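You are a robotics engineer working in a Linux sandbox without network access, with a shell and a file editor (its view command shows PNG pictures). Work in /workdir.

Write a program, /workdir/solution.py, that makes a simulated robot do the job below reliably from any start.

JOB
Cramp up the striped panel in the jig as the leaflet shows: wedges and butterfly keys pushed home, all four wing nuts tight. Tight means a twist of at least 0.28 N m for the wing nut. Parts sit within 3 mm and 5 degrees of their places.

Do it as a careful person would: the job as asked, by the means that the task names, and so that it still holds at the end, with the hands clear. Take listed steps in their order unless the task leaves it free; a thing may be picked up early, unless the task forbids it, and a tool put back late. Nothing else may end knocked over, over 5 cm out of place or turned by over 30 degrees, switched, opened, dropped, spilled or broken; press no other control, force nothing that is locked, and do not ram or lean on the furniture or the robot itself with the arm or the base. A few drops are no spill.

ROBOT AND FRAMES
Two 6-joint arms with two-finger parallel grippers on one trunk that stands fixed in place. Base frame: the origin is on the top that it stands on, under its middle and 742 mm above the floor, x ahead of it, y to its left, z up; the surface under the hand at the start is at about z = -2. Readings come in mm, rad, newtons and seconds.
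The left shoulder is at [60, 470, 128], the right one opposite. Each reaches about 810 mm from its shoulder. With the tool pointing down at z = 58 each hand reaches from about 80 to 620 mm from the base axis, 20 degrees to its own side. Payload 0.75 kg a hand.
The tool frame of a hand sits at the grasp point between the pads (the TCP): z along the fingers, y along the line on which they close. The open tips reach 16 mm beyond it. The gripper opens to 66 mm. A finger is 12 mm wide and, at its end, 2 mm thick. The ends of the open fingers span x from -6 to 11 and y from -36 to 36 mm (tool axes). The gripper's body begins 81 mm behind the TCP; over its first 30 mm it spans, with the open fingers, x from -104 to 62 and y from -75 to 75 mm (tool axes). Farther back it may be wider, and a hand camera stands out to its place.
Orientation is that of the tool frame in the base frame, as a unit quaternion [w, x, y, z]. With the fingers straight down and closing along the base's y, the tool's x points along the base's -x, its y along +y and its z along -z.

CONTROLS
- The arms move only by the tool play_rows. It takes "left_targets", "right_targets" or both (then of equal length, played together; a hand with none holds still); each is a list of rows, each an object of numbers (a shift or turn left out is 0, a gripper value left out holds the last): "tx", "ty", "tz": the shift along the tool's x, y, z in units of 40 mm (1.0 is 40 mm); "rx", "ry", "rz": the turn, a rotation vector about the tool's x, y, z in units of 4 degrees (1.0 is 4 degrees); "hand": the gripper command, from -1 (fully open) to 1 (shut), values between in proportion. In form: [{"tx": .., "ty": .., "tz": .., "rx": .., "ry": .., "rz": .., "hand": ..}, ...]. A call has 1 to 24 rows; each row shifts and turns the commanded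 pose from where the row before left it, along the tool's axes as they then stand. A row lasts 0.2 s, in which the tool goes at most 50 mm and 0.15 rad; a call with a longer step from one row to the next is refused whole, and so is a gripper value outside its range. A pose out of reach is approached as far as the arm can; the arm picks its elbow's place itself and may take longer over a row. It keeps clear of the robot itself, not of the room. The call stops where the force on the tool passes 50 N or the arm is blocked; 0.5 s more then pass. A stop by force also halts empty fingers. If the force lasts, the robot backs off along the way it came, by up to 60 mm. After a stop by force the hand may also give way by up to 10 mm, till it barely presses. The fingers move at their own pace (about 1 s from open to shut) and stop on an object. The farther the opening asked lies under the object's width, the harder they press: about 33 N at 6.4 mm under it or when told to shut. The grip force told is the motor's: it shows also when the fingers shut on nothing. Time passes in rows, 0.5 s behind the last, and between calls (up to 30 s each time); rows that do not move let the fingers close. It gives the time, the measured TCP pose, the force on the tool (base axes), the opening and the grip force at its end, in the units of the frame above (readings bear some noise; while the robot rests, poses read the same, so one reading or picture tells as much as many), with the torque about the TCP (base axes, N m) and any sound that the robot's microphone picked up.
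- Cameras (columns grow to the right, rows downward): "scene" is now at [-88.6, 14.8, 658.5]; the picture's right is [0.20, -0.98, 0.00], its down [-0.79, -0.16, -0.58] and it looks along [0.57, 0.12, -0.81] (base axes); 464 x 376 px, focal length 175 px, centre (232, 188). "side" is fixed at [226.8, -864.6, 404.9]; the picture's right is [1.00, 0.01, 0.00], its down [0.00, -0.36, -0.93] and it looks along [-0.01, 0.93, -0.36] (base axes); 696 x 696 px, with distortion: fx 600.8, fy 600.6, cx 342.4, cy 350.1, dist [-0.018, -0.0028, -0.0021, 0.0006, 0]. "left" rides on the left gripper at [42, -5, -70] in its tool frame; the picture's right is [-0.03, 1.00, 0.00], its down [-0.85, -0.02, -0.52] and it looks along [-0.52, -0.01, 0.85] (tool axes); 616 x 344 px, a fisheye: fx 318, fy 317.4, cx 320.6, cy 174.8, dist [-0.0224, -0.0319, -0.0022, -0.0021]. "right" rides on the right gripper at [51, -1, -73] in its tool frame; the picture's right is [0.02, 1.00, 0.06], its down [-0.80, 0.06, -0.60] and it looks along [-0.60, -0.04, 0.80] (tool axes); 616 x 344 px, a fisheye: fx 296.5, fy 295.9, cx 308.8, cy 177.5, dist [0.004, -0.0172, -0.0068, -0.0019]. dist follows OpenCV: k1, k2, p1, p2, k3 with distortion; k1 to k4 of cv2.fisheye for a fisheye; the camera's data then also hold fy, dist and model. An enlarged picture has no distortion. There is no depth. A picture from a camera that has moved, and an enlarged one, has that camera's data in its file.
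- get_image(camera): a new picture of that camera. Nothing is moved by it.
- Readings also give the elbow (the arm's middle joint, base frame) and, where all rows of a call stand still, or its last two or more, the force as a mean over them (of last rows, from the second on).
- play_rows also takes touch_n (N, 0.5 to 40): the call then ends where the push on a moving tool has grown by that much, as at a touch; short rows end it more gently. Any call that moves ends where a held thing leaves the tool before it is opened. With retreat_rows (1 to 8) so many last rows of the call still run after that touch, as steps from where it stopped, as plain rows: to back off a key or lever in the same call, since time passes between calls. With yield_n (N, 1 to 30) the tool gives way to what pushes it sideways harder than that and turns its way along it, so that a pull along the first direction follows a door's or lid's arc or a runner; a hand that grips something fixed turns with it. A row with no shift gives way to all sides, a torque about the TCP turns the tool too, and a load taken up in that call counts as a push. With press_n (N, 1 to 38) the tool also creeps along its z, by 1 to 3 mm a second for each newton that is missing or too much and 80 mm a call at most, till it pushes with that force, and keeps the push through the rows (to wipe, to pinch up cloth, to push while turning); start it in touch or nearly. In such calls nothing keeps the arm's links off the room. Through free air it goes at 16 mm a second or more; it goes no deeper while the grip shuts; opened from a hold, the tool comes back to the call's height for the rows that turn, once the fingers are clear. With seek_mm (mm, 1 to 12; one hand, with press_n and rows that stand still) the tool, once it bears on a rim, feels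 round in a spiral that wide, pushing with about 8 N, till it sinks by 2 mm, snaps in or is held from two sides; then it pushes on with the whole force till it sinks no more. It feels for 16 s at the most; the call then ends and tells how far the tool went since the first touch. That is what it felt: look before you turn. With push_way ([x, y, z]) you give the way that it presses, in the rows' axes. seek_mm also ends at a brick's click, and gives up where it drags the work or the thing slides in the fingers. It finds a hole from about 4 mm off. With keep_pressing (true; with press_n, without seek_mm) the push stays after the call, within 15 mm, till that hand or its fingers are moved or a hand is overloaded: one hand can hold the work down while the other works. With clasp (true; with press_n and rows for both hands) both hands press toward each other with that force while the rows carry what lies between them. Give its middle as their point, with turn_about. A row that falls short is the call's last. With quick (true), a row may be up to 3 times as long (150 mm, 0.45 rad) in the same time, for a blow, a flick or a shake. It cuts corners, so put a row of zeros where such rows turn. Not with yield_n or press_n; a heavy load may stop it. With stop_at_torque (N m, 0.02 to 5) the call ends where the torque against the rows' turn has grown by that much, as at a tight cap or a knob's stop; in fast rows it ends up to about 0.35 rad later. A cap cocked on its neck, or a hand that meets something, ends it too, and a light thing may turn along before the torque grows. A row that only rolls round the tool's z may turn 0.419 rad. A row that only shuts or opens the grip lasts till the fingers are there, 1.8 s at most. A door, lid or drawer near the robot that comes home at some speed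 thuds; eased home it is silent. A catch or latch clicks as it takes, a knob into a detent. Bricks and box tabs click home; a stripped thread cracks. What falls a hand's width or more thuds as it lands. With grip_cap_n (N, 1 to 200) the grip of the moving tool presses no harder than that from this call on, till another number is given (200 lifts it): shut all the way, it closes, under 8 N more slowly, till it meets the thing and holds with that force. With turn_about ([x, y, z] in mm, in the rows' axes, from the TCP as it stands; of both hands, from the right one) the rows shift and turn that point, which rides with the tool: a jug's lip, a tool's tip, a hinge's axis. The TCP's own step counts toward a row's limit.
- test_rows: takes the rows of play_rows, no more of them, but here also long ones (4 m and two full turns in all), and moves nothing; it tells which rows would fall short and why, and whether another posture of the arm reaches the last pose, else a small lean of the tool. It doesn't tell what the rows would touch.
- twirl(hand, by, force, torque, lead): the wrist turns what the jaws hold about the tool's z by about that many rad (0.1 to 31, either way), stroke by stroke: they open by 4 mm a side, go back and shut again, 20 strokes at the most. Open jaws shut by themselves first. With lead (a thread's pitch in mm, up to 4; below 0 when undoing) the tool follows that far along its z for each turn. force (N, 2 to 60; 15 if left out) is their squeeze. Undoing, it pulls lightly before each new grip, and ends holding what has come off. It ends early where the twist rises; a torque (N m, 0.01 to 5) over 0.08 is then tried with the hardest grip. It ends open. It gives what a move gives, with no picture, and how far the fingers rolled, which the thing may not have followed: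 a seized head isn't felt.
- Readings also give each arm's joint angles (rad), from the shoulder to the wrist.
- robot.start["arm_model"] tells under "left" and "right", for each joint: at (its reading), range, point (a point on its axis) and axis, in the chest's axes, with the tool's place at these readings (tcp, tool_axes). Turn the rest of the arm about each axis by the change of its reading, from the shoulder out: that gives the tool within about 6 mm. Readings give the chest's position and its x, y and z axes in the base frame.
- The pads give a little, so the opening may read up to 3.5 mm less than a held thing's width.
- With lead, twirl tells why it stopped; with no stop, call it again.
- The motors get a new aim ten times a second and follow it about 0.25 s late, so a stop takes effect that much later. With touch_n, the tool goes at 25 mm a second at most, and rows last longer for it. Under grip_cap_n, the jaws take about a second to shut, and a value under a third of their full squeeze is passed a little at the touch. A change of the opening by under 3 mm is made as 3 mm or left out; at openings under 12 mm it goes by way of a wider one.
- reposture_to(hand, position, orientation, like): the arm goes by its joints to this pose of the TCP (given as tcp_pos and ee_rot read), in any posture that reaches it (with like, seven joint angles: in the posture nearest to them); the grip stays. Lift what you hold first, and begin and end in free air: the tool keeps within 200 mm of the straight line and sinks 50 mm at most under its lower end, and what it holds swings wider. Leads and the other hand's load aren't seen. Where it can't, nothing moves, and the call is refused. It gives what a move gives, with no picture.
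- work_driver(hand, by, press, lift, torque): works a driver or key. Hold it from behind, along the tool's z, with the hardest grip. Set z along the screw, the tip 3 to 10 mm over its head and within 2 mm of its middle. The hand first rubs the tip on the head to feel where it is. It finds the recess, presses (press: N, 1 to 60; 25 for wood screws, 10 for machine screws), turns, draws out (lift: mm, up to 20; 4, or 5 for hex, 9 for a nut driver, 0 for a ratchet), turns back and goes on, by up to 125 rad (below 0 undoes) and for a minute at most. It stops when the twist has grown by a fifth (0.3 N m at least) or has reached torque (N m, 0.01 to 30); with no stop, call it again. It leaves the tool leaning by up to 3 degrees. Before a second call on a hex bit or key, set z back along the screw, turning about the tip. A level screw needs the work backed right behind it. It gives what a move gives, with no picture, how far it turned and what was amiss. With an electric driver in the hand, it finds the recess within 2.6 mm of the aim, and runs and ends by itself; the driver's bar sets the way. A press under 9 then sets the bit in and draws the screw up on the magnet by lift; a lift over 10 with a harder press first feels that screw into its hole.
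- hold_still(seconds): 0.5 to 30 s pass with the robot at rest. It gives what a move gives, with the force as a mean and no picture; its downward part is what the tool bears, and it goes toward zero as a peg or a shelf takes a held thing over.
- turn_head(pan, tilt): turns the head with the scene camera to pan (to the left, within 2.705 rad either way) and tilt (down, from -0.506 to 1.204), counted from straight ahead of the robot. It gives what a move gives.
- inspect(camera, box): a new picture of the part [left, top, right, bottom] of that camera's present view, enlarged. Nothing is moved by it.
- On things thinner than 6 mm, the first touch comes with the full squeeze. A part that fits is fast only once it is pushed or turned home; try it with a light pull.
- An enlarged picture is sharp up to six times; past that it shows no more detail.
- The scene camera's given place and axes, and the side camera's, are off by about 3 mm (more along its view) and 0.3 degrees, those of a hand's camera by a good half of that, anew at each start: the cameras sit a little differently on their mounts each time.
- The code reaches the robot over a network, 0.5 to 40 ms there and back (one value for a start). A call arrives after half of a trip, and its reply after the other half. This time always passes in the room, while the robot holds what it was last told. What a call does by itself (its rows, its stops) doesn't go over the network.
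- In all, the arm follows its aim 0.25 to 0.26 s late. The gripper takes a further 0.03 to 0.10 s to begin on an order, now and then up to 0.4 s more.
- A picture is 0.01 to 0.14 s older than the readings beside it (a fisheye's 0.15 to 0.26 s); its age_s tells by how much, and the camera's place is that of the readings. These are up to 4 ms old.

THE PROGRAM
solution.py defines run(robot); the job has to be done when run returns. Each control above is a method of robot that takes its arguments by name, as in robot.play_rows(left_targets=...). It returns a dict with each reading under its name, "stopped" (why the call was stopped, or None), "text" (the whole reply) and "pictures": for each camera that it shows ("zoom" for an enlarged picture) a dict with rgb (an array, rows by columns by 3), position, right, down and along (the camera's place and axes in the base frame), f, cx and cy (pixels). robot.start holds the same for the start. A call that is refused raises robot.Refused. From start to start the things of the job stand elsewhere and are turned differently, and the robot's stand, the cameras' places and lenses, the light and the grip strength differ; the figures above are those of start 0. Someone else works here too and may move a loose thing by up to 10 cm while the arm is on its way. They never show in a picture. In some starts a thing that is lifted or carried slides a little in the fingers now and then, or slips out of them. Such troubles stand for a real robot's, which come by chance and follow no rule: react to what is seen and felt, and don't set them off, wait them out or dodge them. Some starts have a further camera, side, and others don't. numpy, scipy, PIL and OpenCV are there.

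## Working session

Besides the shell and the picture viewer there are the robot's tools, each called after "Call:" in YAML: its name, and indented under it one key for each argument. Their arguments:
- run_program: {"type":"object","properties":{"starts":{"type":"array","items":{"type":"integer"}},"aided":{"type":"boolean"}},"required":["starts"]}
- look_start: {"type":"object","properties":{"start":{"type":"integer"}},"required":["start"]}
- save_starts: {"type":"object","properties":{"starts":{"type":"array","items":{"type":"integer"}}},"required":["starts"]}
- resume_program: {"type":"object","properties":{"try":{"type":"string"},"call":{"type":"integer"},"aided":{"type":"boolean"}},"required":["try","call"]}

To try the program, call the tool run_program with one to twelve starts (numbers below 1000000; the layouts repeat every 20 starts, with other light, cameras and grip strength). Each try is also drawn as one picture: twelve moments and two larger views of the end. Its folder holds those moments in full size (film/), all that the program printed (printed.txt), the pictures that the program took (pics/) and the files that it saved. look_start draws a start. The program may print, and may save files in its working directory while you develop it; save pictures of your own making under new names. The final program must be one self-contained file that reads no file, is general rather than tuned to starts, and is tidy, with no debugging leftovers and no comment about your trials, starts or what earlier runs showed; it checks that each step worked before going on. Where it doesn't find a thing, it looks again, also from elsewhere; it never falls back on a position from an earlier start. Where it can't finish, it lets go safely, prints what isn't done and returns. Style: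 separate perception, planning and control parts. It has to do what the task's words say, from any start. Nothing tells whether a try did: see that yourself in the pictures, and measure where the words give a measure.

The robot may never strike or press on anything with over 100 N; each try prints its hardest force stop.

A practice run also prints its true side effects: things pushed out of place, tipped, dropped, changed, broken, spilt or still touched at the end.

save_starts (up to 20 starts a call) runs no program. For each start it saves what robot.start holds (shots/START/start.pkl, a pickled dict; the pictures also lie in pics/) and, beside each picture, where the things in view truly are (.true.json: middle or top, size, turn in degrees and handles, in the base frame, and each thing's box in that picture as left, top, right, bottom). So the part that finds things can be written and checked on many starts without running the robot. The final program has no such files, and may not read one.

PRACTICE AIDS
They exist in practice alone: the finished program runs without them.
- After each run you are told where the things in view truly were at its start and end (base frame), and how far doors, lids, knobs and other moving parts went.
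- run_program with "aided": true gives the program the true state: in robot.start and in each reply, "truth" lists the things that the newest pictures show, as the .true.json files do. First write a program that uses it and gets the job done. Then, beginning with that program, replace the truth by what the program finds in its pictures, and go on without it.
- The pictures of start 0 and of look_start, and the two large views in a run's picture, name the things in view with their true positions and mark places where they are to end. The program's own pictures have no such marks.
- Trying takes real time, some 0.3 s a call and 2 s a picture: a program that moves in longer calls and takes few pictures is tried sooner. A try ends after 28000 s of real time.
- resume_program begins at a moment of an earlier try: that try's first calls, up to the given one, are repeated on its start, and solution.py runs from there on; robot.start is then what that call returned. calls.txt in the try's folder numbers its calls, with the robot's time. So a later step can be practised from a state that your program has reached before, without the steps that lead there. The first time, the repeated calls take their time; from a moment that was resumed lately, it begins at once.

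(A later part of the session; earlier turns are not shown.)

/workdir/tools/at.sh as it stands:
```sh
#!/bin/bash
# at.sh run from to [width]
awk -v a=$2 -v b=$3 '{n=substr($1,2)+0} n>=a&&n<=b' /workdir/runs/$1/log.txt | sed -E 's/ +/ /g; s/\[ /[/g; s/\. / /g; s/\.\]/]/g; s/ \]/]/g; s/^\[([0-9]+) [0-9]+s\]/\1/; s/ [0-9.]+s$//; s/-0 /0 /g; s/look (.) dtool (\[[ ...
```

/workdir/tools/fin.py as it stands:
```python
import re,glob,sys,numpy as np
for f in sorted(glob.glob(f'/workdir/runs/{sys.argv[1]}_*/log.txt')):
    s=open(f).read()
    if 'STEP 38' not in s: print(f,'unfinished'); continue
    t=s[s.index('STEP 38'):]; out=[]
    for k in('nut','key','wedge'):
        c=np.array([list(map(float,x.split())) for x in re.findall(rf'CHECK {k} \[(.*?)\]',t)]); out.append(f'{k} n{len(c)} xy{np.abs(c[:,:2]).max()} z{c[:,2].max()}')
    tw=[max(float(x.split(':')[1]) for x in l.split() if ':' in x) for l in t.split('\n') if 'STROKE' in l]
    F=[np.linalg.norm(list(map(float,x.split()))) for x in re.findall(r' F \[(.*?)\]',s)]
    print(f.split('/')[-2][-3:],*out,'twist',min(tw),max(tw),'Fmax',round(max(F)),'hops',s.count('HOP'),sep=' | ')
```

Call:
run_program:
  starts: [172,173,174,175,176,177,178,179,181,183,186,188]

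```text
start 172: the program ran to its end; ended at 2210 s after 1495 calls; force stops 0; side effects: none; picture: runs/053_start172/film.png
truly, at the start (base frame, mm): dark stave middle [204.0, 282.0, 0.0], turned 81.0 degrees; light stave middle [109.0, 148.0, 0.0], turned 105.0 degrees; dark stave middle [434.0, 247.0, 0.0], turned -99.0 degrees; butterfly key middle [499.0, 128.0, 2.0], turned -89.0 degrees; butterfly key middle [526.0, 192.0, 2.0], turned -113.0 degrees; butterfly key middle [354.0, 276.0, 2.0], turned -97.0 degrees; butterfly key middle [524.0, 246.0, 2.0], turned -101.0 degrees; clamping bar middle [446.0, -248.0, 2.0], turned 8.0 degrees; clamping bar middle [315.0, -368.0, 2.0], turned 1.0 degrees; red wedge middle [593.0, -468.0, 35.0], turned 84.0 degrees; red wedge middle [586.0, -533.0, 35.0], turned 84.0 degrees; thick washer middle [481.0, -457.0, 11.0], turned -107.0 degrees; thick washer middle [475.0, -521.0, 11.0], turned -92.0 degrees; thick washer middle [537.0, -462.0, 11.0], turned -88.0 degrees; thick washer middle [531.0, -528.0, 11.0], turned -91.0 degrees; wing nut middle [383.0, -449.0, 10.0], turned 57.0 degrees
truly, at the end (base frame, mm): dark stave middle [395.0, -73.0, 32.0], turned 94.0 degrees; light stave middle [345.0, -76.0, 32.0], turned 94.0 degrees; dark stave middle [296.0, -79.0, 32.0], turned -86.0 degrees; butterfly key middle [316.0, -15.0, 44.0], turned -86.0 degrees; butterfly key middle [322.0, -99.0, 44.0], turned 94.0 degrees; butterfly key middle [375.0, -136.0, 44.0], turned -86.0 degrees; butterfly key middle [369.0, -53.0, 44.0], turned 94.0 degrees; clamping bar middle [351.0, -185.0, 54.0], turned -176.0 degrees; clamping bar middle [338.0, 30.0, 54.0], turned -176.0 degrees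; red wedge middle [268.0, -127.0, 44.0], turned 94.0 degrees; red wedge middle [262.0, -36.0, 44.0], turned 94.0 degrees; thick washer middle [453.0, -177.0, 67.0], turned 113.0 degrees; thick washer middle [251.0, -190.0, 67.0], turned 34.0 degrees; thick washer middle [439.0, 38.0, 67.0], turned -68.0 degrees; thick washer middle [237.0, 23.0, 67.0], turned 9.0 degrees; wing nut middle [454.0, -177.0, 80.0], turned 101.0 degrees
TROUBLE 39 the dark stave is not where it was
DONE 1495 2675

start 173: the program ran to its end; ended at 2252 s after 1520 calls; force stops 0; side effects: none; picture: runs/053_start173/film.png
truly, at the start (base frame, mm): dark stave middle [229.0, 492.0, 9.0], turned -72.0 degrees; light stave middle [461.0, 422.0, 9.0], turned -111.0 degrees; dark stave middle [342.0, 461.0, 9.0], turned -93.0 degrees; butterfly key middle [498.0, 325.0, 11.0], turned -86.0 degrees; butterfly key middle [553.0, 374.0, 11.0], turned -84.0 degrees; butterfly key middle [560.0, 439.0, 11.0], turned -74.0 degrees; butterfly key middle [626.0, 461.0, 11.0], turned -80.0 degrees; clamping bar middle [461.0, -108.0, 11.0], turned -9.0 degrees; clamping bar middle [193.0, -148.0, 11.0], turned -9.0 degrees; red wedge middle [471.0, -325.0, 45.0], turned 90.0 degrees; red wedge middle [471.0, -392.0, 45.0], turned 90.0 degrees; thick washer middle [358.0, -325.0, 20.0], turned 80.0 degrees; thick washer middle [357.0, -391.0, 20.0], turned 92.0 degrees; thick washer middle [414.0, -326.0, 20.0], turned 103.0 degrees; thick washer middle [414.0, -391.0, 20.0], turned -102.0 degrees; wing nut middle [261.0, -312.0, 19.0], turned 98.0 degrees
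truly, at the end (base frame, mm): dark stave middle [292.0, 102.0, 42.0], turned -96.0 degrees; light stave middle [342.0, 97.0, 42.0], turned -96.0 degrees; dark stave middle [393.0, 91.0, 42.0], turned 84.0 degrees; butterfly key middle [370.0, 115.0, 53.0], turned 84.0 degrees; butterfly key middle [315.0, 78.0, 54.0], turned 84.0 degrees; butterfly key middle [361.0, 31.0, 53.0], turned -96.0 degrees; butterfly key middle [325.0, 162.0, 54.0], turned 83.0 degrees; clamping bar middle [330.0, -11.0, 63.0], turned -7.0 degrees; clamping bar middle [354.0, 206.0, 63.0], turned -6.0 degrees; red wedge middle [266.0, 153.0, 54.0], turned -96.0 degrees; red wedge middle [256.0, 60.0, 53.0], turned 84.0 degrees; thick washer middle [228.0, 0.0, 77.0], turned 159.0 degrees; thick washer middle [432.0, -24.0, 77.0], turned 142.0 degrees; thick washer middle [253.0, 217.0, 77.0], turned -140.0 degrees; thick washer middle [458.0, 194.0, 77.0], turned 98.0 degrees; wing nut middle [433.0, -23.0, 90.0], turned 107.0 degrees
TROUBLE 39 the dark stave is not where it was
DONE 1520 2627

start 174: the program ran to its end; ended at 2279 s after 1450 calls; force stops 0; side effects: none; picture: runs/053_start174/film.png
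truly, at the start (base frame, mm): dark stave middle [317.0, 325.0, 9.0], turned -94.0 degrees; light stave middle [163.0, 235.0, 9.0], turned -111.0 degrees; dark stave middle [443.0, 334.0, 9.0], turned -88.0 degrees; butterfly key middle [504.0, 156.0, 11.0], turned -75.0 degrees; butterfly key middle [544.0, 284.0, 11.0], turned -92.0 degrees; butterfly key middle [592.0, 232.0, 11.0], turned -72.0 degrees; butterfly key middle [513.0, 344.0, 11.0], turned -84.0 degrees; clamping bar middle [238.0, -233.0, 11.0], turned -1.0 degrees; clamping bar middle [294.0, -307.0, 11.0], turned 2.0 degrees; red wedge middle [519.0, -390.0, 49.0], turned 87.0 degrees; red wedge middle [515.0, -463.0, 49.0], turned -94.0 degrees; thick washer middle [393.0, -383.0, 21.0], turned 80.0 degrees; thick washer middle [389.0, -456.0, 21.0], turned -87.0 degrees; thick washer middle [456.0, -387.0, 21.0], turned 111.0 degrees; thick washer middle [452.0, -460.0, 21.0], turned 92.0 degrees; wing nut middle [257.0, -372.0, 21.0], turned -112.0 degrees
truly, at the end (base frame, mm): dark stave middle [383.0, -24.0, 45.0], turned 84.0 degrees; light stave middle [327.0, -19.0, 45.0], turned 84.0 degrees; dark stave middle [272.0, -14.0, 45.0], turned -96.0 degrees; butterfly key middle [297.0, -40.0, 59.0], turned -96.0 degrees; butterfly key middle [358.0, 2.0, 59.0], turned -96.0 degrees; butterfly key middle [307.0, 53.0, 58.0], turned 85.0 degrees; butterfly key middle [349.0, -92.0, 59.0], turned 85.0 degrees; clamping bar middle [338.0, 102.0, 69.0], turned -5.0 degrees; clamping bar middle [315.0, -139.0, 69.0], turned 175.0 degrees; red wedge middle [242.0, 40.0, 58.0], turned 84.0 degrees; red wedge middle [232.0, -62.0, 58.0], turned -96.0 degrees; thick washer middle [201.0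, -128.0, 84.0], turned -133.0 degrees; thick washer middle [429.0, -150.0, 84.0], turned 91.0 degrees; thick washer middle [225.0, 111.0, 84.0], turned -140.0 degrees; thick washer middle [452.0, 90.0, 84.0], turned -24.0 degrees; wing nut middle [202.0, -128.0, 99.0], turned 119.0 degrees
TROUBLE 39 the dark stave is not where it was
TROUBLE 371 the key is not in its place
DONE 1450 2656

start 175: the program ran to its end; ended at 2345 s after 1531 calls; force stops 0; side effects: none; picture: runs/053_start175/film.png
truly, at the start (base frame, mm): dark stave middle [169.0, 216.0, 10.0], turned -58.0 degrees; light stave middle [335.0, 251.0, 10.0], turned -86.0 degrees; dark stave middle [451.0, 234.0, 10.0], turned -104.0 degrees; butterfly key middle [503.0, 25.0, 12.0], turned -89.0 degrees; butterfly key middle [505.0, 138.0, 12.0], turned -149.0 degrees; butterfly key middle [608.0, 205.0, 12.0], turned -81.0 degrees; butterfly key middle [578.0, 321.0, 12.0], turned -91.0 degrees; clamping bar middle [369.0, -310.0, 12.0], turned -1.0 degrees; clamping bar middle [386.0, -405.0, 12.0], turned -9.0 degrees; red wedge middle [477.0, -506.0, 48.0], turned 84.0 degrees; red wedge middle [470.0, -576.0, 48.0], turned 84.0 degrees; thick washer middle [358.0, -495.0, 21.0], turned -87.0 degrees; thick washer middle [350.0, -564.0, 21.0], turned -102.0 degrees; thick washer middle [418.0, -500.0, 21.0], turned 65.0 degrees; thick washer middle [410.0, -568.0, 21.0], turned 76.0 degrees; wing nut middle [252.0, -484.0, 21.0], turned -6.0 degrees
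truly, at the end (base frame, mm): dark stave middle [379.0, -113.0, 44.0], turned 84.0 degrees; light stave middle [326.0, -108.0, 44.0], turned -96.0 degrees; dark stave middle [273.0, -103.0, 44.0], turned -96.0 degrees; butterfly key middle [306.0, -39.0, 57.0], turned -96.0 degrees; butterfly key middle [346.0, -177.0, 57.0], turned -96.0 degrees; butterfly key middle [297.0, -128.0, 57.0], turned -96.0 degrees; butterfly key middle [354.0, -88.0, 57.0], turned 84.0 degrees; clamping bar middle [313.0, -222.0, 67.0], turned -6.0 degrees; clamping bar middle [337.0, 6.0, 67.0], turned -6.0 degrees; red wedge middle [235.0, -149.0, 57.0], turned 84.0 degrees; red wedge middle [245.0, -52.0, 57.0], turned 84.0 degrees; thick washer middle [422.0, -233.0, 82.0], turned -84.0 degrees; thick washer middle [206.0, -212.0, 81.0], turned 11.0 degrees; thick washer middle [445.0, -5.0, 81.0], turned 66.0 degrees; thick washer middle [229.0, 16.0, 81.0], turned 163.0 degrees; wing nut middle [422.0, -233.0, 95.0], turned -117.0 degrees
DONE 1531 2840

start 176: the program ran to its end; ended at 2087 s after 1408 calls; force stops 0; side effects: none; picture: runs/053_start176/film.png
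truly, at the start (base frame, mm): dark stave middle [92.0, 221.0, 5.0], turned -80.0 degrees; light stave middle [213.0, 244.0, 5.0], turned -107.0 degrees; dark stave middle [313.0, 303.0, 5.0], turned -96.0 degrees; butterfly key middle [338.0, 135.0, 7.0], turned -53.0 degrees; butterfly key middle [439.0, 112.0, 7.0], turned -103.0 degrees; butterfly key middle [447.0, 216.0, 7.0], turned -94.0 degrees; butterfly key middle [448.0, 408.0, 7.0], turned -105.0 degrees; clamping bar middle [445.0, -251.0, 7.0], turned 16.0 degrees; clamping bar middle [374.0, -333.0, 7.0], turned 4.0 degrees; red wedge middle [491.0, -447.0, 39.0], turned 84.0 degrees; red wedge middle [484.0, -510.0, 39.0], turned 84.0 degrees; thick washer middle [383.0, -435.0, 15.0], turned -95.0 degrees; thick washer middle [376.0, -498.0, 15.0], turned -105.0 degrees; thick washer middle [436.0, -441.0, 15.0], turned -120.0 degrees; thick washer middle [429.0, -505.0, 15.0], turned -85.0 degrees; wing nut middle [293.0, -411.0, 15.0], turned 79.0 degrees
truly, at the end (base frame, mm): dark stave middle [253.0, -80.0, 37.0], turned -83.0 degrees; light stave middle [301.0, -74.0, 36.0], turned 97.0 degrees; dark stave middle [349.0, -68.0, 36.0], turned 97.0 degrees; butterfly key middle [270.0, -17.0, 48.0], turned -83.0 degrees; butterfly key middle [280.0, -97.0, 48.0], turned -83.0 degrees; butterfly key middle [332.0, -131.0, 48.0], turned 97.0 degrees; butterfly key middle [323.0, -51.0, 48.0], turned 97.0 degrees; clamping bar middle [312.0, -177.0, 57.0], turned -173.0 degrees; clamping bar middle [288.0, 28.0, 57.0], turned 7.0 degrees; red wedge middle [229.0, -129.0, 48.0], turned 97.0 degrees; red wedge middle [219.0, -40.0, 48.0], turned 97.0 degrees; thick washer middle [411.0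, -165.0, 70.0], turned 129.0 degrees; thick washer middle [216.0, -190.0, 70.0], turned -148.0 degrees; thick washer middle [387.0, 41.0, 70.0], turned 102.0 degrees; thick washer middle [190.0, 17.0, 70.0], turned 142.0 degrees; wing nut middle [411.0, -166.0, 82.0], turned -7.0 degrees
DONE 1408 2567

start 177: the program ran to its end; ended at 2190 s after 1445 calls; force stops 0; side effects: none; picture: runs/053_start177/film.png
truly, at the start (base frame, mm): dark stave middle [138.0, 248.0, 1.0], turned -110.0 degrees; light stave middle [414.0, 337.0, 1.0], turned 79.0 degrees; dark stave middle [261.0, 354.0, 1.0], turned 81.0 degrees; butterfly key middle [496.0, 132.0, 3.0], turned -127.0 degrees; butterfly key middle [583.0, 198.0, 3.0], turned -80.0 degrees; butterfly key middle [607.0, 268.0, 3.0], turned -79.0 degrees; butterfly key middle [571.0, 333.0, 3.0], turned -130.0 degrees; clamping bar middle [361.0, -244.0, 3.0], turned 1.0 degrees; clamping bar middle [285.0, -298.0, 3.0], turned -5.0 degrees; red wedge middle [432.0, -403.0, 38.0], turned 94.0 degrees; red wedge middle [437.0, -470.0, 38.0], turned 94.0 degrees; thick washer middle [317.0, -411.0, 12.0], turned 110.0 degrees; thick washer middle [320.0, -478.0, 12.0], turned 98.0 degrees; thick washer middle [374.0, -407.0, 12.0], turned 107.0 degrees; thick washer middle [378.0, -474.0, 12.0], turned 87.0 degrees; wing nut middle [197.0, -430.0, 12.0], turned 66.0 degrees
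truly, at the end (base frame, mm): dark stave middle [271.0, -18.0, 35.0], turned -94.0 degrees; light stave middle [323.0, -21.0, 35.0], turned 86.0 degrees; dark stave middle [374.0, -25.0, 35.0], turned 86.0 degrees; butterfly key middle [344.0, -88.0, 47.0], turned 86.0 degrees; butterfly key middle [301.0, 45.0, 47.0], turned -94.0 degrees; butterfly key middle [295.0, -42.0, 47.0], turned -94.0 degrees; butterfly key middle [350.0, -1.0, 47.0], turned 86.0 degrees; clamping bar middle [330.0, 90.0, 57.0], turned 176.0 degrees; clamping bar middle [315.0, -133.0, 57.0], turned -4.0 degrees; red wedge middle [243.0, 31.0, 47.0], turned 86.0 degrees; red wedge middle [236.0, -64.0, 47.0], turned 86.0 degrees; thick washer middle [420.0, -140.0, 71.0], turned -172.0 degrees; thick washer middle [210.0, -126.0, 71.0], turned -179.0 degrees; thick washer middle [225.0, 96.0, 71.0], turned -171.0 degrees; thick washer middle [435.0, 82.0, 71.0], turned 89.0 degrees; wing nut middle [210.0, -125.0, 84.0], turned 165.0 degrees
DONE 1445 2582

start 178: the program ran to its end; ended at 2195 s after 1416 calls; force stops 0; side effects: none; picture: runs/053_start178/film.png
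truly, at the start (base frame, mm): dark stave middle [99.0, 172.0, 2.0], turned -95.0 degrees; light stave middle [276.0, 359.0, 2.0], turned -81.0 degrees; dark stave middle [408.0, 283.0, 2.0], turned -88.0 degrees; butterfly key middle [503.0, 200.0, 4.0], turned -90.0 degrees; butterfly key middle [475.0, 256.0, 4.0], turned -83.0 degrees; butterfly key middle [554.0, 339.0, 4.0], turned -58.0 degrees; butterfly key middle [497.0, 365.0, 4.0], turned -53.0 degrees; clamping bar middle [410.0, -254.0, 4.0], turned 6.0 degrees; clamping bar middle [353.0, -342.0, 4.0], turned -8.0 degrees; red wedge middle [593.0, -455.0, 40.0], turned 84.0 degrees; red wedge middle [586.0, -525.0, 40.0], turned 84.0 degrees; thick washer middle [473.0, -443.0, 14.0], turned 91.0 degrees; thick washer middle [466.0, -512.0, 14.0], turned 65.0 degrees; thick washer middle [533.0, -449.0, 14.0], turned -89.0 degrees; thick washer middle [526.0, -518.0, 14.0], turned -125.0 degrees; wing nut middle [373.0, -429.0, 13.0], turned 123.0 degrees
truly, at the end (base frame, mm): dark stave middle [386.0, -47.0, 37.0], turned 92.0 degrees; light stave middle [333.0, -49.0, 37.0], turned 92.0 degrees; dark stave middle [279.0, -51.0, 37.0], turned -88.0 degrees; butterfly key middle [358.0, -26.0, 49.0], turned 92.0 degrees; butterfly key middle [362.0, -115.0, 49.0], turned -88.0 degrees; butterfly key middle [304.0, 17.0, 49.0], turned 92.0 degrees; butterfly key middle [307.0, -73.0, 49.0], turned -88.0 degrees; clamping bar middle [338.0, -165.0, 60.0], turned 2.0 degrees; clamping bar middle [327.0, 67.0, 60.0], turned -178.0 degrees; red wedge middle [248.0, -103.0, 49.0], turned 92.0 degrees; red wedge middle [245.0, -4.0, 49.0], turned 92.0 degrees; thick washer middle [229.0, -169.0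, 74.0], turned -172.0 degrees; thick washer middle [446.0, -160.0, 74.0], turned 77.0 degrees; thick washer middle [438.0, 69.0, 74.0], turned -110.0 degrees; thick washer middle [220.0, 62.0, 74.0], turned 35.0 degrees; wing nut middle [220.0, 62.0, 88.0], turned -176.0 degrees
DONE 1416 2560

start 179: the program ran to its end; ended at 2402 s after 1604 calls; force stops 0; side effects: none; picture: runs/053_start179/film.png
truly, at the start (base frame, mm): dark stave middle [241.0, 490.0, 1.0], turned -89.0 degrees; light stave middle [354.0, 483.0, 1.0], turned -103.0 degrees; dark stave middle [449.0, 403.0, 1.0], turned -102.0 degrees; butterfly key middle [561.0, 313.0, 3.0], turned -70.0 degrees; butterfly key middle [650.0, 360.0, 3.0], turned -134.0 degrees; butterfly key middle [531.0, 384.0, 3.0], turned -135.0 degrees; butterfly key middle [662.0, 467.0, 3.0], turned -79.0 degrees; clamping bar middle [407.0, -130.0, 3.0], turned -15.0 degrees; clamping bar middle [283.0, -161.0, 3.0], turned -8.0 degrees; red wedge middle [523.0, -340.0, 38.0], turned 75.0 degrees; red wedge middle [506.0, -404.0, 38.0], turned 75.0 degrees; thick washer middle [413.0, -309.0, 12.0], turned -112.0 degrees; thick washer middle [395.0, -374.0, 12.0], turned 58.0 degrees; thick washer middle [468.0, -324.0, 12.0], turned -88.0 degrees; thick washer middle [450.0, -388.0, 12.0], turned -133.0 degrees; wing nut middle [290.0, -281.0, 12.0], turned -109.0 degrees
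truly, at the end (base frame, mm): dark stave middle [308.0, 96.0, 35.0], turned -95.0 degrees; light stave middle [359.0, 92.0, 35.0], turned 85.0 degrees; dark stave middle [410.0, 87.0, 35.0], turned 85.0 degrees; butterfly key middle [378.0, 26.0, 47.0], turned -96.0 degrees; butterfly key middle [331.0, 73.0, 47.0], turned 85.0 degrees; butterfly key middle [387.0, 111.0, 46.0], turned 85.0 degrees; butterfly key middle [339.0, 158.0, 48.0], turned -96.0 degrees; clamping bar middle [348.0, -17.0, 56.0], turned -5.0 degrees; clamping bar middle [368.0, 202.0, 56.0], turned -6.0 degrees; red wedge middle [281.0, 147.0, 46.0], turned -95.0 degrees; red wedge middle [272.0, 54.0, 46.0], turned -95.0 degrees; thick washer middle [451.0, -28.0, 70.0], turned -18.0 degrees; thick washer middle [244.0, -8.0, 70.0], turned 15.0 degrees; thick washer middle [472.0, 191.0, 70.0], turned 91.0 degrees; thick washer middle [265.0, 212.0, 70.0], turned 22.0 degrees; wing nut middle [245.0, -8.0, 83.0], turned 159.0 degrees
DONE 1604 2894

start 181: the program ran to its end; ended at 2453 s after 1628 calls; force stops 0; side effects: none; picture: runs/053_start181/film.png
truly, at the start (base frame, mm): dark stave middle [122.0, 174.0, 0.0], turned -90.0 degrees; light stave middle [411.0, 310.0, 0.0], turned -91.0 degrees; dark stave middle [274.0, 276.0, 0.0], turned -68.0 degrees; butterfly key middle [475.0, 26.0, 2.0], turned -87.0 degrees; butterfly key middle [453.0, 123.0, 2.0], turned -104.0 degrees; butterfly key middle [551.0, 273.0, 2.0], turned -116.0 degrees; butterfly key middle [494.0, 281.0, 2.0], turned -90.0 degrees; clamping bar middle [356.0, -298.0, 2.0], turned -7.0 degrees; clamping bar middle [365.0, -397.0, 2.0], turned -8.0 degrees; red wedge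 middle [448.0, -522.0, 35.0], turned 75.0 degrees; red wedge middle [432.0, -584.0, 35.0], turned 75.0 degrees; thick washer middle [341.0, -494.0, 10.0], turned 62.0 degrees; thick washer middle [325.0, -556.0, 10.0], turned 72.0 degrees; thick washer middle [394.0, -508.0, 10.0], turned 67.0 degrees; thick washer middle [378.0, -570.0, 10.0], turned 74.0 degrees; wing nut middle [225.0, -470.0, 10.0], turned 138.0 degrees
truly, at the end (base frame, mm): dark stave middle [278.0, -98.0, 32.0], turned -92.0 degrees; light stave middle [327.0, -100.0, 32.0], turned -92.0 degrees; dark stave middle [376.0, -102.0, 32.0], turned 88.0 degrees; butterfly key middle [305.0, -38.0, 43.0], turned -92.0 degrees; butterfly key middle [349.0, -162.0, 43.0], turned 88.0 degrees; butterfly key middle [303.0, -120.0, 43.0], turned -92.0 degrees; butterfly key middle [353.0, -80.0, 43.0], turned 88.0 degrees; clamping bar middle [330.0, 5.0, 53.0], turned 177.0 degrees; clamping bar middle [322.0, -207.0, 53.0], turned -2.0 degrees; red wedge middle [247.0, -144.0, 43.0], turned 88.0 degrees; red wedge middle [250.0, -53.0, 43.0], turned 88.0 degrees; thick washer middle [424.0, -210.0, 66.0], turned -105.0 degrees; thick washer middle [224.0, -203.0, 66.0], turned -156.0 degrees; thick washer middle [431.0, 1.0, 66.0], turned 143.0 degrees; thick washer middle [231.0, 9.0, 66.0], turned -54.0 degrees; wing nut middle [231.0, 9.0, 79.0], turned 48.0 degrees
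TROUBLE 51 the left arm was stopped: stopped in row 5 (left hand): the held thing left the tool; the commanded pose is no
TROUBLE 445 the bar is not where it was
TROUBLE 664 the right arm was stopped: stopped in row 10 (right hand): the held thing left the tool; the commanded pose is
TROUBLE 806 the left arm was stopped: stopped in row 10 (left hand): the held thing left the tool; the commanded pose is n
TROUBLE 816 the nut is not in its place
DONE 1628 3002

start 183: the program ran to its end; ended at 2118 s after 1411 calls; force stops 0; side effects: none; picture: runs/053_start183/film.png
truly, at the start (base frame, mm): dark stave middle [154.0, 161.0, 10.0], turned -93.0 degrees; light stave middle [289.0, 321.0, 10.0], turned -76.0 degrees; dark stave middle [446.0, 258.0, 10.0], turned -102.0 degrees; butterfly key middle [486.0, 56.0, 12.0], turned -50.0 degrees; butterfly key middle [494.0, 130.0, 12.0], turned -80.0 degrees; butterfly key middle [593.0, 264.0, 12.0], turned -69.0 degrees; butterfly key middle [567.0, 174.0, 12.0], turned -88.0 degrees; clamping bar middle [412.0, -287.0, 12.0], turned 0.0 degrees; clamping bar middle [325.0, -370.0, 12.0], turned 7.0 degrees; red wedge middle [458.0, -481.0, 46.0], turned 84.0 degrees; red wedge middle [451.0, -548.0, 46.0], turned 84.0 degrees; thick washer middle [343.0, -469.0, 21.0], turned 77.0 degrees; thick washer middle [336.0, -536.0, 21.0], turned 75.0 degrees; thick washer middle [400.0, -476.0, 21.0], turned -89.0 degrees; thick washer middle [393.0, -542.0, 21.0], turned -77.0 degrees; wing nut middle [223.0, -478.0, 20.0], turned -49.0 degrees
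truly, at the end (base frame, mm): dark stave middle [272.0, -79.0, 43.0], turned -94.0 degrees; light stave middle [323.0, -82.0, 43.0], turned 86.0 degrees; dark stave middle [375.0, -85.0, 43.0], turned 86.0 degrees; butterfly key middle [296.0, -102.0, 55.0], turned -94.0 degrees; butterfly key middle [350.0, -62.0, 55.0], turned 86.0 degrees; butterfly key middle [345.0, -148.0, 55.0], turned -94.0 degrees; butterfly key middle [302.0, -16.0, 56.0], turned -93.0 degrees; clamping bar middle [332.0, 28.0, 65.0], turned 176.0 degrees; clamping bar middle [315.0, -194.0, 65.0], turned -4.0 degrees; red wedge middle [237.0, -125.0, 55.0], turned 86.0 degrees; red wedge middle [243.0, -30.0, 55.0], turned 86.0 degrees; thick washer middle [421.0, -200.0, 79.0], turned -68.0 degrees; thick washer middle [211.0, -187.0, 79.0], turned 21.0 degrees; thick washer middle [436.0, 21.0, 79.0], turned -28.0 degrees; thick washer middle [226.0, 36.0, 79.0], turned 16.0 degrees; wing nut middle [211.0, -186.0, 92.0], turned 102.0 degrees
DONE 1411 2575

start 186: the program ran to its end; ended at 1991 s after 1377 calls; force stops 0; side effects: none; picture: runs/053_start186/film.png
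truly, at the start (base frame, mm): dark stave middle [257.0, 272.0, 6.0], turned -123.0 degrees; light stave middle [137.0, 262.0, 6.0], turned -103.0 degrees; dark stave middle [392.0, 283.0, 6.0], turned -112.0 degrees; butterfly key middle [542.0, 144.0, 8.0], turned -57.0 degrees; butterfly key middle [556.0, 218.0, 8.0], turned -115.0 degrees; butterfly key middle [559.0, 266.0, 8.0], turned -83.0 degrees; butterfly key middle [515.0, 324.0, 8.0], turned -68.0 degrees; clamping bar middle [277.0, -269.0, 8.0], turned -8.0 degrees; clamping bar middle [374.0, -352.0, 8.0], turned -9.0 degrees; red wedge middle [455.0, -429.0, 41.0], turned -83.0 degrees; red wedge middle [463.0, -494.0, 41.0], turned 96.0 degrees; thick washer middle [345.0, -441.0, 17.0], turned 80.0 degrees; thick washer middle [352.0, -506.0, 17.0], turned 104.0 degrees; thick washer middle [399.0, -436.0, 17.0], turned -89.0 degrees; thick washer middle [407.0, -500.0, 17.0], turned -89.0 degrees; wing nut middle [223.0, -454.0, 17.0], turned -56.0 degrees
truly, at the end (base frame, mm): dark stave middle [271.0, -70.0, 38.0], turned -90.0 degrees; light stave middle [321.0, -70.0, 38.0], turned 90.0 degrees; dark stave middle [370.0, -70.0, 38.0], turned 90.0 degrees; butterfly key middle [296.0, -91.0, 50.0], turned -90.0 degrees; butterfly key middle [296.0, -8.0, 50.0], turned -90.0 degrees; butterfly key middle [346.0, -132.0, 50.0], turned -90.0 degrees; butterfly key middle [345.0, -49.0, 50.0], turned -90.0 degrees; clamping bar middle [321.0, -177.0, 59.0], turned -180.0 degrees; clamping bar middle [320.0, 37.0, 59.0], turned 0.0 degrees; red wedge middle [241.0, -25.0, 50.0], turned -90.0 degrees; red wedge middle [241.0, -117.0, 50.0], turned 90.0 degrees; thick washer middle [219.0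, -178.0, 73.0], turned -135.0 degrees; thick washer middle [421.0, -176.0, 73.0], turned -55.0 degrees; thick washer middle [219.0, 36.0, 73.0], turned 170.0 degrees; thick washer middle [422.0, 37.0, 73.0], turned 114.0 degrees; wing nut middle [219.0, -177.0, 86.0], turned -67.0 degrees
TROUBLE 312 the key is not where it was
DONE 1377 2528

start 188: the program ran to its end; ended at 2224 s after 1452 calls; force stops 0; side effects: none; picture: runs/053_start188/film.png
truly, at the start (base frame, mm): dark stave middle [270.0, 439.0, 4.0], turned 89.0 degrees; light stave middle [192.0, 458.0, 4.0], turned 87.0 degrees; dark stave middle [376.0, 431.0, 4.0], turned -98.0 degrees; butterfly key middle [465.0, 270.0, 7.0], turned -116.0 degrees; butterfly key middle [463.0, 337.0, 7.0], turned -72.0 degrees; butterfly key middle [440.0, 377.0, 7.0], turned -74.0 degrees; butterfly key middle [454.0, 502.0, 7.0], turned -93.0 degrees; clamping bar middle [364.0, -120.0, 7.0], turned 2.0 degrees; clamping bar middle [240.0, -211.0, 7.0], turned 5.0 degrees; red wedge middle [519.0, -300.0, 44.0], turned 84.0 degrees; red wedge middle [511.0, -371.0, 44.0], turned 84.0 degrees; thick washer middle [395.0, -288.0, 16.0], turned 69.0 degrees; thick washer middle [388.0, -359.0, 16.0], turned 76.0 degrees; thick washer middle [457.0, -294.0, 16.0], turned 69.0 degrees; thick washer middle [449.0, -365.0, 16.0], turned 55.0 degrees; wing nut middle [287.0, -276.0, 16.0], turned -105.0 degrees
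truly, at the end (base frame, mm): dark stave middle [359.0, 81.0, 40.0], turned 92.0 degrees; light stave middle [304.0, 79.0, 40.0], turned -88.0 degrees; dark stave middle [249.0, 77.0, 40.0], turned -88.0 degrees; butterfly key middle [331.0, 104.0, 53.0], turned 92.0 degrees; butterfly key middle [275.0, 147.0, 53.0], turned 92.0 degrees; butterfly key middle [277.0, 55.0, 53.0], turned 92.0 degrees; butterfly key middle [334.0, 11.0, 53.0], turned -88.0 degrees; clamping bar middle [309.0, -40.0, 64.0], turned -178.0 degrees; clamping bar middle [299.0, 199.0, 64.0], turned -178.0 degrees; red wedge middle [214.0, 128.0, 53.0], turned -88.0 degrees; red wedge middle [217.0, 25.0, 53.0], turned 92.0 degrees; thick washer middle [421.0, -34.0, 79.0], turned -163.0 degrees; thick washer middle [197.0, -43.0, 79.0], turned -42.0 degrees; thick washer middle [188.0, 193.0, 79.0], turned -55.0 degrees; thick washer middle [412.0, 203.0, 79.0], turned -135.0 degrees; wing nut middle [196.0, -43.0, 93.0], turned 51.0 degrees
TROUBLE 706 the right arm was stopped: stopped in row 9 (right hand): the held thing left the tool; the commanded pose is 
DONE 1452 2608
```

```bash
cd /workdir && ls && ls src tools && wc -l src/*.py && diff -rq src /tmp/src_053
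```

```text
exp
g
log.txt
pics
runs
shots
solution.py
src
start0
tools
v
view
src:
a_geometry.py
b_kinematics.py
c_parts.py
d_fit.py
e_survey.py
f_eyes.py
g_plan.py
h_arm.py
i_hands.py
j_job.py

tools:
at.sh
bundle.py
cat.py
click.py
ed.py
fallen.py
fin.py
fp.py
grid.py
keys.py
lg.sh
mk.py
mont.py
p.py
p1.py
p2.py
p3.py
p4.py
p5.py
p6.py
p7.py
q.py
s1.py
s2.py
s3.py
s4.py
s5.py
shapes_dev.py
show.py
st.py
t1.py
t10.py
t11.py
t12.py
t13.py
t14.py
t15.py
t16.py
t2.py
t3.py
t4.py
t5.py
t6.py
t7.py
t8.py
t9.py
   260 src/a_geometry.py
    60 src/b_kinematics.py
   189 src/c_parts.py
   283 src/d_fit.py
   289 src/e_survey.py
   152 src/f_eyes.py
   357 src/g_plan.py
   175 src/h_arm.py
   313 src/i_hands.py
   238 src/j_job.py
  2316 total
```

```bash
cd /workdir && python tools/fin.py 053 2>&1 | tail -60; tools/at.sh 053_start174 355 400 2>&1 | cut -c1-200 | head -90
```

```text
172 | nut n4 xy0.2 z-0.5 | key n4 xy0.4 z0.2 | wedge n2 xy0.7 z-0.3 | twist | 0.9 | 2.03 | Fmax | 29 | hops | 24
173 | nut n4 xy0.2 z-0.2 | key n4 xy0.4 z0.4 | wedge n2 xy0.8 z-0.2 | twist | 0.94 | 1.21 | Fmax | 29 | hops | 27
174 | nut n4 xy0.1 z-0.1 | key n4 xy0.4 z0.7 | wedge n2 xy0.7 z-0.6 | twist | 0.93 | 1.1 | Fmax | 29 | hops | 26
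175 | nut n4 xy0.2 z-0.4 | key n4 xy0.3 z0.5 | wedge n2 xy0.6 z-0.2 | twist | 0.92 | 1.27 | Fmax | 26 | hops | 23
176 | nut n4 xy0.2 z-0.4 | key n4 xy0.3 z0.5 | wedge n2 xy0.4 z-0.3 | twist | 0.93 | 1.26 | Fmax | 27 | hops | 21
177 | nut n4 xy0.1 z-0.5 | key n4 xy0.4 z0.8 | wedge n2 xy1.0 z-0.2 | twist | 0.93 | 1.23 | Fmax | 30 | hops | 24
178 | nut n4 xy0.2 z-0.2 | key n4 xy0.5 z0.2 | wedge n2 xy0.5 z-0.2 | twist | 0.9 | 1.0 | Fmax | 30 | hops | 23
179 | nut n4 xy0.3 z-0.6 | key n4 xy0.7 z1.0 | wedge n2 xy1.0 z-0.5 | twist | 0.92 | 1.33 | Fmax | 30 | hops | 26
181 | nut n4 xy0.3 z-0.5 | key n4 xy0.5 z0.3 | wedge n2 xy0.5 z-0.2 | twist | 1.04 | 1.58 | Fmax | 28 | hops | 26
183 | nut n4 xy0.3 z-0.2 | key n4 xy0.4 z0.9 | wedge n2 xy0.8 z-0.2 | twist | 0.96 | 1.17 | Fmax | 25 | hops | 22
186 | nut n4 xy0.3 z-0.5 | key n4 xy0.4 z0.8 | wedge n2 xy0.5 z-0.5 | twist | 0.98 | 1.27 | Fmax | 26 | hops | 23
188 | nut n4 xy0.1 z-0.1 | key n4 xy0.3 z0.8 | wedge n2 xy0.7 z-0.1 | twist | 0.95 | 1.03 | Fmax | 26 | hops | 25
355 bear [0 0 -16] off [0.9 0 8.2] [0.1 0.7 -0.1] F [-2.6 8.5 18.9] gap 39.8
356 bear [0 0 -21] off [0.1 0.1 8] [0.1 0.7 -0.1] F [2.8 -5.3 24.5] gap 39.8
357 bear [0 0 -2] off [0.1 0 0] [0 0 0] F [0.8 -2 5.1] gap 39.8
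358 gap 46.8 -> 46.8 0.0 N
360 l [0.1 -0.1 0.2 0 0 -0] jig 0.72/438 key 0.49/105 [-0.4 0 0.6 0.2 0.1 -0.1] injig [-25.8 -22 52 -0.5 0.7 90]
360 CHECK key [0.1 -0.4 8.7] 0.8
360 way l [[296, -34, 131]]
362 l [-0.2 0.2 0 0.1 0 0] jig 0.69/579
363 settle 1 True [-0.7 0.5 0.9] [0 0.1 -0.1] bend 0.84
364 bear [0 0 -18] off [1.9 2.9 4.7] [-0.2 -0.2 0.1] F [-0.5 2.3 23.6] gap 0.0
365 bear [0 0 -0] off [1.9 0.2 0.3] [-0.2 0.2 -0.2] F [-3.9 7 0.2] gap 0.0
366 way l [[296, -35, 114]]
368 l [0 0.2 0 0 0 -0] jig 0.74/404 key 0.06/80 [0 0 0 0 0 0] injig [-25.9 -22 46.4 -0.5 0.7 90]
368 way l [[320, 445, 290]]
369 way r [[299, -41, 114]]
371 r [-0.4 -0.2 0.8 -0.1 0 0] jig 0.83/353 key 0.18/104 [0 0 0 0 0 0] injig [-25.9 -22 46.4 -0.5 0.7 90]
371 TROUBLE the key is not in its place
372 way r [[320, -495, 290]]
386 way l [[231, 10, 120], [231, 10, 86]]
388 l [-0.4 0.1 0 0 0 -0] jig 0.78/368
389 SEEK key [230 7 71] 1 0.36 [244.1 62.5 65.4] [-0.11 0.09 0.99]
389 way l [[231, 11, 150], [248, 64, 150], [248, 64, 129]]
391 l [-0.5 -0.1 -0.1 0 0 0] jig 0.74/598
392 SEEK key [244 62 115] 1 0.52 [206.3 12.1 24.6] [0.97 -0.25 0.02]
392 way l [[247, 63, 150], [208, 16, 150], [208, 16, 86]]
394 l [-0.3 0.1 -0.1 0.2 -0.1 -0] jig 0.74/626
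395 SEEK key [205 11 72] 1 0.4 [205.6 11.6 23.7] [1 0 -0]
395 way l [[207, 14, 120], [320, 445, 290]]
396 way r [[299, -41, 120]]
398 r [-0.3 0.1 0.4 0 0 0] jig 0.82/398
399 SEEK key [297 -42 104] 7 0.58 [296 -40 65.3] [-0.1 0.15 0.98]
399 way r [[299, -38, 120]]
```

```bash
cd /workdir && tools/at.sh 053_start174 335 356 2>&1 | cut -c1-200; echo ......; tools/at.sh 053_start174 399 460 2>&1 | cut -c1-200 | head -90
```

```text
337 l [0 0 -0.1 0 0 -0] jig 0.74/391 held 0.57/129 [-0.2 0.2 -0.1 0 0.2 0] injig [-24.6 -20.4 79.1 -0.6 -0.1 90.1]
340 settle 3 True [0.1 -0.9 -0.6] [0.3 0.1 -0.2] bend 0.89
341 l [-0.2 0.1 0 0 -0.1 -0] jig 0.79/213 held 0.60/130 [0.1 -0.3 0.3 0 -0.3 0] injig [-25.5 -22.1 58.7 0 -0.4 90.3]
344 settle 3 True [0 -0.1 -0.3] [0.1 -0.6 -0.1] bend 0.89
345 l [0.2 -0.1 0 0 0 -0] jig 0.83/200 held 0.65/130 [0.2 0.2 0.1 -0.1 0.1 -0.1] injig [-26 -21.6 56.7 0.2 -0.6 90]
345 settle 0 True [-0.1 -0.1 -0.1] [0.2 -0.5 0] bend 0.89
346 bear [0 0 -3] off [-0.7 -1.6 1] [-0.1 0 -0.1] F [2.8 -7 8.8] gap 39.8
347 bear [0 0 -3.5] off [-0.4 -2.1 1] [-0.1 0.1 -0] F [5.6 -11.6 6.5] gap 39.8
348 bear [0 0 -4] off [-2 -2.4 -0.1] [0.2 0.1 0.3] F [7.2 -18.9 1.9] gap 39.8
349 l [0 0.1 0.1 0 0 -0] jig 0.75/179 held 0.56/127 [0.2 -0.3 0.1 0 0.2 0] injig [-26.6 -21 53 -0.4 0.1 89.8]
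350 bear [0 0 -4.5] off [-2.7 -0.2 -0.2] [-0.2 0.2 0.2] F [-5.9 10.7 1.7] gap 39.8
351 bear [0 0 -1] off [0.6 -0.5 9.2] [0.2 0.5 -0.2] F [3.2 -3.7 14.1] gap 39.8
352 bear [0 0 -4] off [0.3 0 9.2] [0.2 0.5 -0.2] F [-2.2 4.1 12.2] gap 39.8
353 bear [0 0 -8] off [1.1 -0.6 9.1] [0.2 0.7 -0.2] F [-1.1 4.2 15.2] gap 39.8
354 bear [0 0 -12] off [0.1 -0.9 9.1] [0.3 0.7 -0.2] F [-0.7 1.9 17.5] gap 39.8
355 bear [0 0 -16] off [0.9 0 8.2] [0.1 0.7 -0.1] F [-2.6 8.5 18.9] gap 39.8
356 bear [0 0 -21] off [0.1 0.1 8] [0.1 0.7 -0.1] F [2.8 -5.3 24.5] gap 39.8
......
399 SEEK key [297 -42 104] 7 0.58 [296 -40 65.3] [-0.1 0.15 0.98]
399 way r [[299, -38, 120]]
401 r [-0.1 -0.2 0.1 -0.1 0 0] jig 0.81/396
402 SEEK key [296 -41 106] 1 0.61 [296.7 -40 64.1] [-0.1 0.13 0.99]
402 HOP key [295 -41 51] [-0.1 0.1 1] right cost 0 w 41 leans [7, 6] to [295 -41 45] True
402 way r [[299, -36, 131]]
404 r [-0.2 0.3 -0.4 -0.1 -0.2 0.1] jig 0.78/211 key 0.75/95 [0.1 0.1 0 0 0 -0.1] injig [-26.2 -21.8 49.6 1.4 10.1 90.1]
405 settle 1 True [-0.6 0.4 0.4] [-0.1 -0.3 -0] bend 0.93
406 r [-0.3 -0.4 -0.1 0 0 0] jig 0.88/177 key 0.78/123 [-0.1 0 0.1 0 0 -0] injig [-26.2 -21.8 49.7 1.4 10.1 90]
407 settle 1 True [0.7 -0.7 0.4] [0 0.2 -0.3] bend 0.97
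408 gap 0 -> 39.8 32.4 N
410 r [0 0.1 1.5 -0.3 0.1 0.1] jig 0.73/213 held 0.69/153 [2.1 -0.2 -0.2 -0.6 -5.2 0.2] injig [-26.8 -20.5 73.1 5 6.1 90.1]
410 way r [[295, -39, 110]]
412 r [-0.2 0.1 0.2 -0.1 0 -0.1] jig 0.71/267 held 0.79/139 [0 0.7 0.1 -0.3 0 -0.1] injig [-25.1 -21.8 78 -0.1 -0.3 89.7]
414 settle 2 True [-0.6 -0.7 1.7] [0.4 0.3 -0] bend 1.04
415 r [0.3 0.3 0.5 -0.1 0 0] jig 0.79/169 held 0.78/155 [-0.1 -1 -0.4 0.2 -0.1 0.1] injig [-25.7 -22.7 59.9 -0.2 0.1 90.1]
418 settle 3 True [0.3 0.1 -0] [0 0.1 -0] bend 1.05
419 r [0.1 0 0.2 -0.1 0 -0] jig 0.78/159 held 0.81/154 [0.2 0.1 0.1 -0.1 0 -0.1] injig [-25.8 -21.3 56.6 -0.1 0 89.9]
419 settle 0 True [0.2 0.4 -0.2] [0 0.1 0.1] bend 1.05
420 bear [0 0 -3] off [0 1.5 2.6] [0.1 -0.3 -0.4] F [4 8.5 11.2] gap 39.8
421 bear [0 0 -3.5] off [0.6 2.9 1.6] [0 -0.4 -0.4] F [4.9 9.8 9.5] gap 39.8
422 bear [0 0 -4] off [-0.8 0.1 -1.6] [-0.1 0 -0.3] F [1.8 4.3 5.4] gap 39.8
423 r [-0.2 -0.1 -0.9 0.1 -0.1 -0] jig 0.84/153 held 0.82/154 [-0.6 0 0.4 0.3 0.5 0.1] injig [-26.2 -22.6 52.8 -0.1 0.5 90.4]
424 bear [0 0 -1] off [0.1 0.2 8.8] [0.1 -0.4 -0.1] F [2.7 3.8 15.2] gap 39.8
425 bear [0 0 -4] off [-0.2 0.6 8.7] [0.2 -0.7 -0] F [2 2.8 18.2] gap 39.8
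426 bear [0 0 -8] off [0.8 0 7.8] [0.2 -0.6 0] F [1 0.1 19] gap 39.8
427 bear [0 0 -12] off [-0.4 -0.2 0.6] [-0.1 -0.2 0] F [-2.3 -4.9 15.1] gap 39.8
428 bear [0 0 -21] off [-0.3 -0.6 0.4] [-0.1 -0.1 0] F [-4.1 -8.8 22] gap 39.8
429 bear [0 0 -2] off [-0.1 0.2 -0.2] [0 0 -0] F [-2.7 -3.5 6.1] gap 39.8
430 gap 46.8 -> 46.8 0.0 N
432 r [0.1 -0.1 -0.2 0 0 0] jig 0.85/222 key 0.76/91 [0 0 0.1 0 -0.1 -0.1] injig [-26.2 -22 44.4 0.3 -0.1 89.9]
432 CHECK key [-0.3 -0.5 0.4] 0.2
432 STEP 11 push_home [('key', array([-26., 65]))] real 896
432 HOP key [589 231 -2] [0 0 1] left cost 0 w 41 leans [6, 6] to [304 52 45] True
432 way r [[320, -495, 290]]
433 way l [[587, 236, 73]]
435 l [-0.1 0.1 0.3 0 0 -0] jig 0.00/0 key 0.82/105 [-0.5 -0.5 0 0 0 -0.6] injig [221.9 256.1 0 0 0 113.5]
436 settle 1 True [0.1 0.7 0.1] [0.1 0 0.1] bend 0.62
437 l [0 0 -0.2 0 0 0] jig 0.00/0 key 0.81/131 [0.1 -0.2 0 0 0 0] injig [222 256.2 0 0 0 113.5]
438 settle 1 True [0.1 -0.1 0.6] [0 -0.2 0.1] bend 0.64
439 gap 0 -> 39.8 32.5 N
441 l [0 0 0 0 0 0] jig 0.00/0 held 0.76/141 [-0.4 0 0.1 0.1 -0.2 0.1] injig [222.4 255.5 25.7 0.6 0.1 113.8]
441 way l [[587, 236, 150], [304, 46, 150], [304, 46, 109]]
445 l [-1.1 -0.2 0.2 0 0.1 0] jig 0.82/396 held 0.59/141 [0.5 0.1 0.3 -0.1 -0.2 -0] injig [-27 63.6 78.8 0.1 -0.4 -89.9]
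447 settle 2 True [0.5 0.9 -1.8] [0.2 -0.1 0.1] bend 1.01
448 l [0 0.2 0.1 0.1 0 0] jig 0.78/256 held 0.54/142 [-0.1 -0.2 0.1 -0.1 0.4 -0.1] injig [-25.5 66.3 57.4 0 0.6 -90.2]
452 settle 4 True [-0.2 0.3 0.6] [0.5 0.2 -0.2] bend 1.01
453 bear [0 0 -3] off [0.1 -0.2 -0.5] [0.3 0.2 -0.2] F [2.1 -3.7 7.3] gap 39.8
454 bear [0 0 -3.5] off [0.9 0.5 -0.5] [0.2 0.3 -0.1] F [-1.5 1.9 4.1] gap 39.8
455 bear [0 0 -4] off [0 -1.1 -0.6] [-0.1 -0.1 0.2] F [5.7 -11.6 3.7] gap 39.8
456 l [-0.4 -0.2 0.3 0 0.1 -0] jig 0.77/252 held 0.67/142 [-0.3 0.2 0.2 -0.4 0.4 -0.1] injig [-25.8 65.3 52.4 0 0.6 -90.3]
457 bear [0 0 -1] off [-0.1 -0.1 8.9] [-0.2 -0.3 -0.2] F [2.8 -4.3 13.7] gap 39.8
458 bear [0 0 -4] off [0.3 -0.5 8] [-0.4 -0.4 -0.1] F [-0.1 -0.5 16] gap 39.8
459 bear [0 0 -8] off [-0.2 0.2 2.4] [0 0 -0.1] F [-4.8 6.5 12.5] gap 39.8
460 bear [0 0 -21] off [0.5 -0.3 0.1] [0 -0.1 -0.1] F [4.2 -6 26.3] gap 39.8
```

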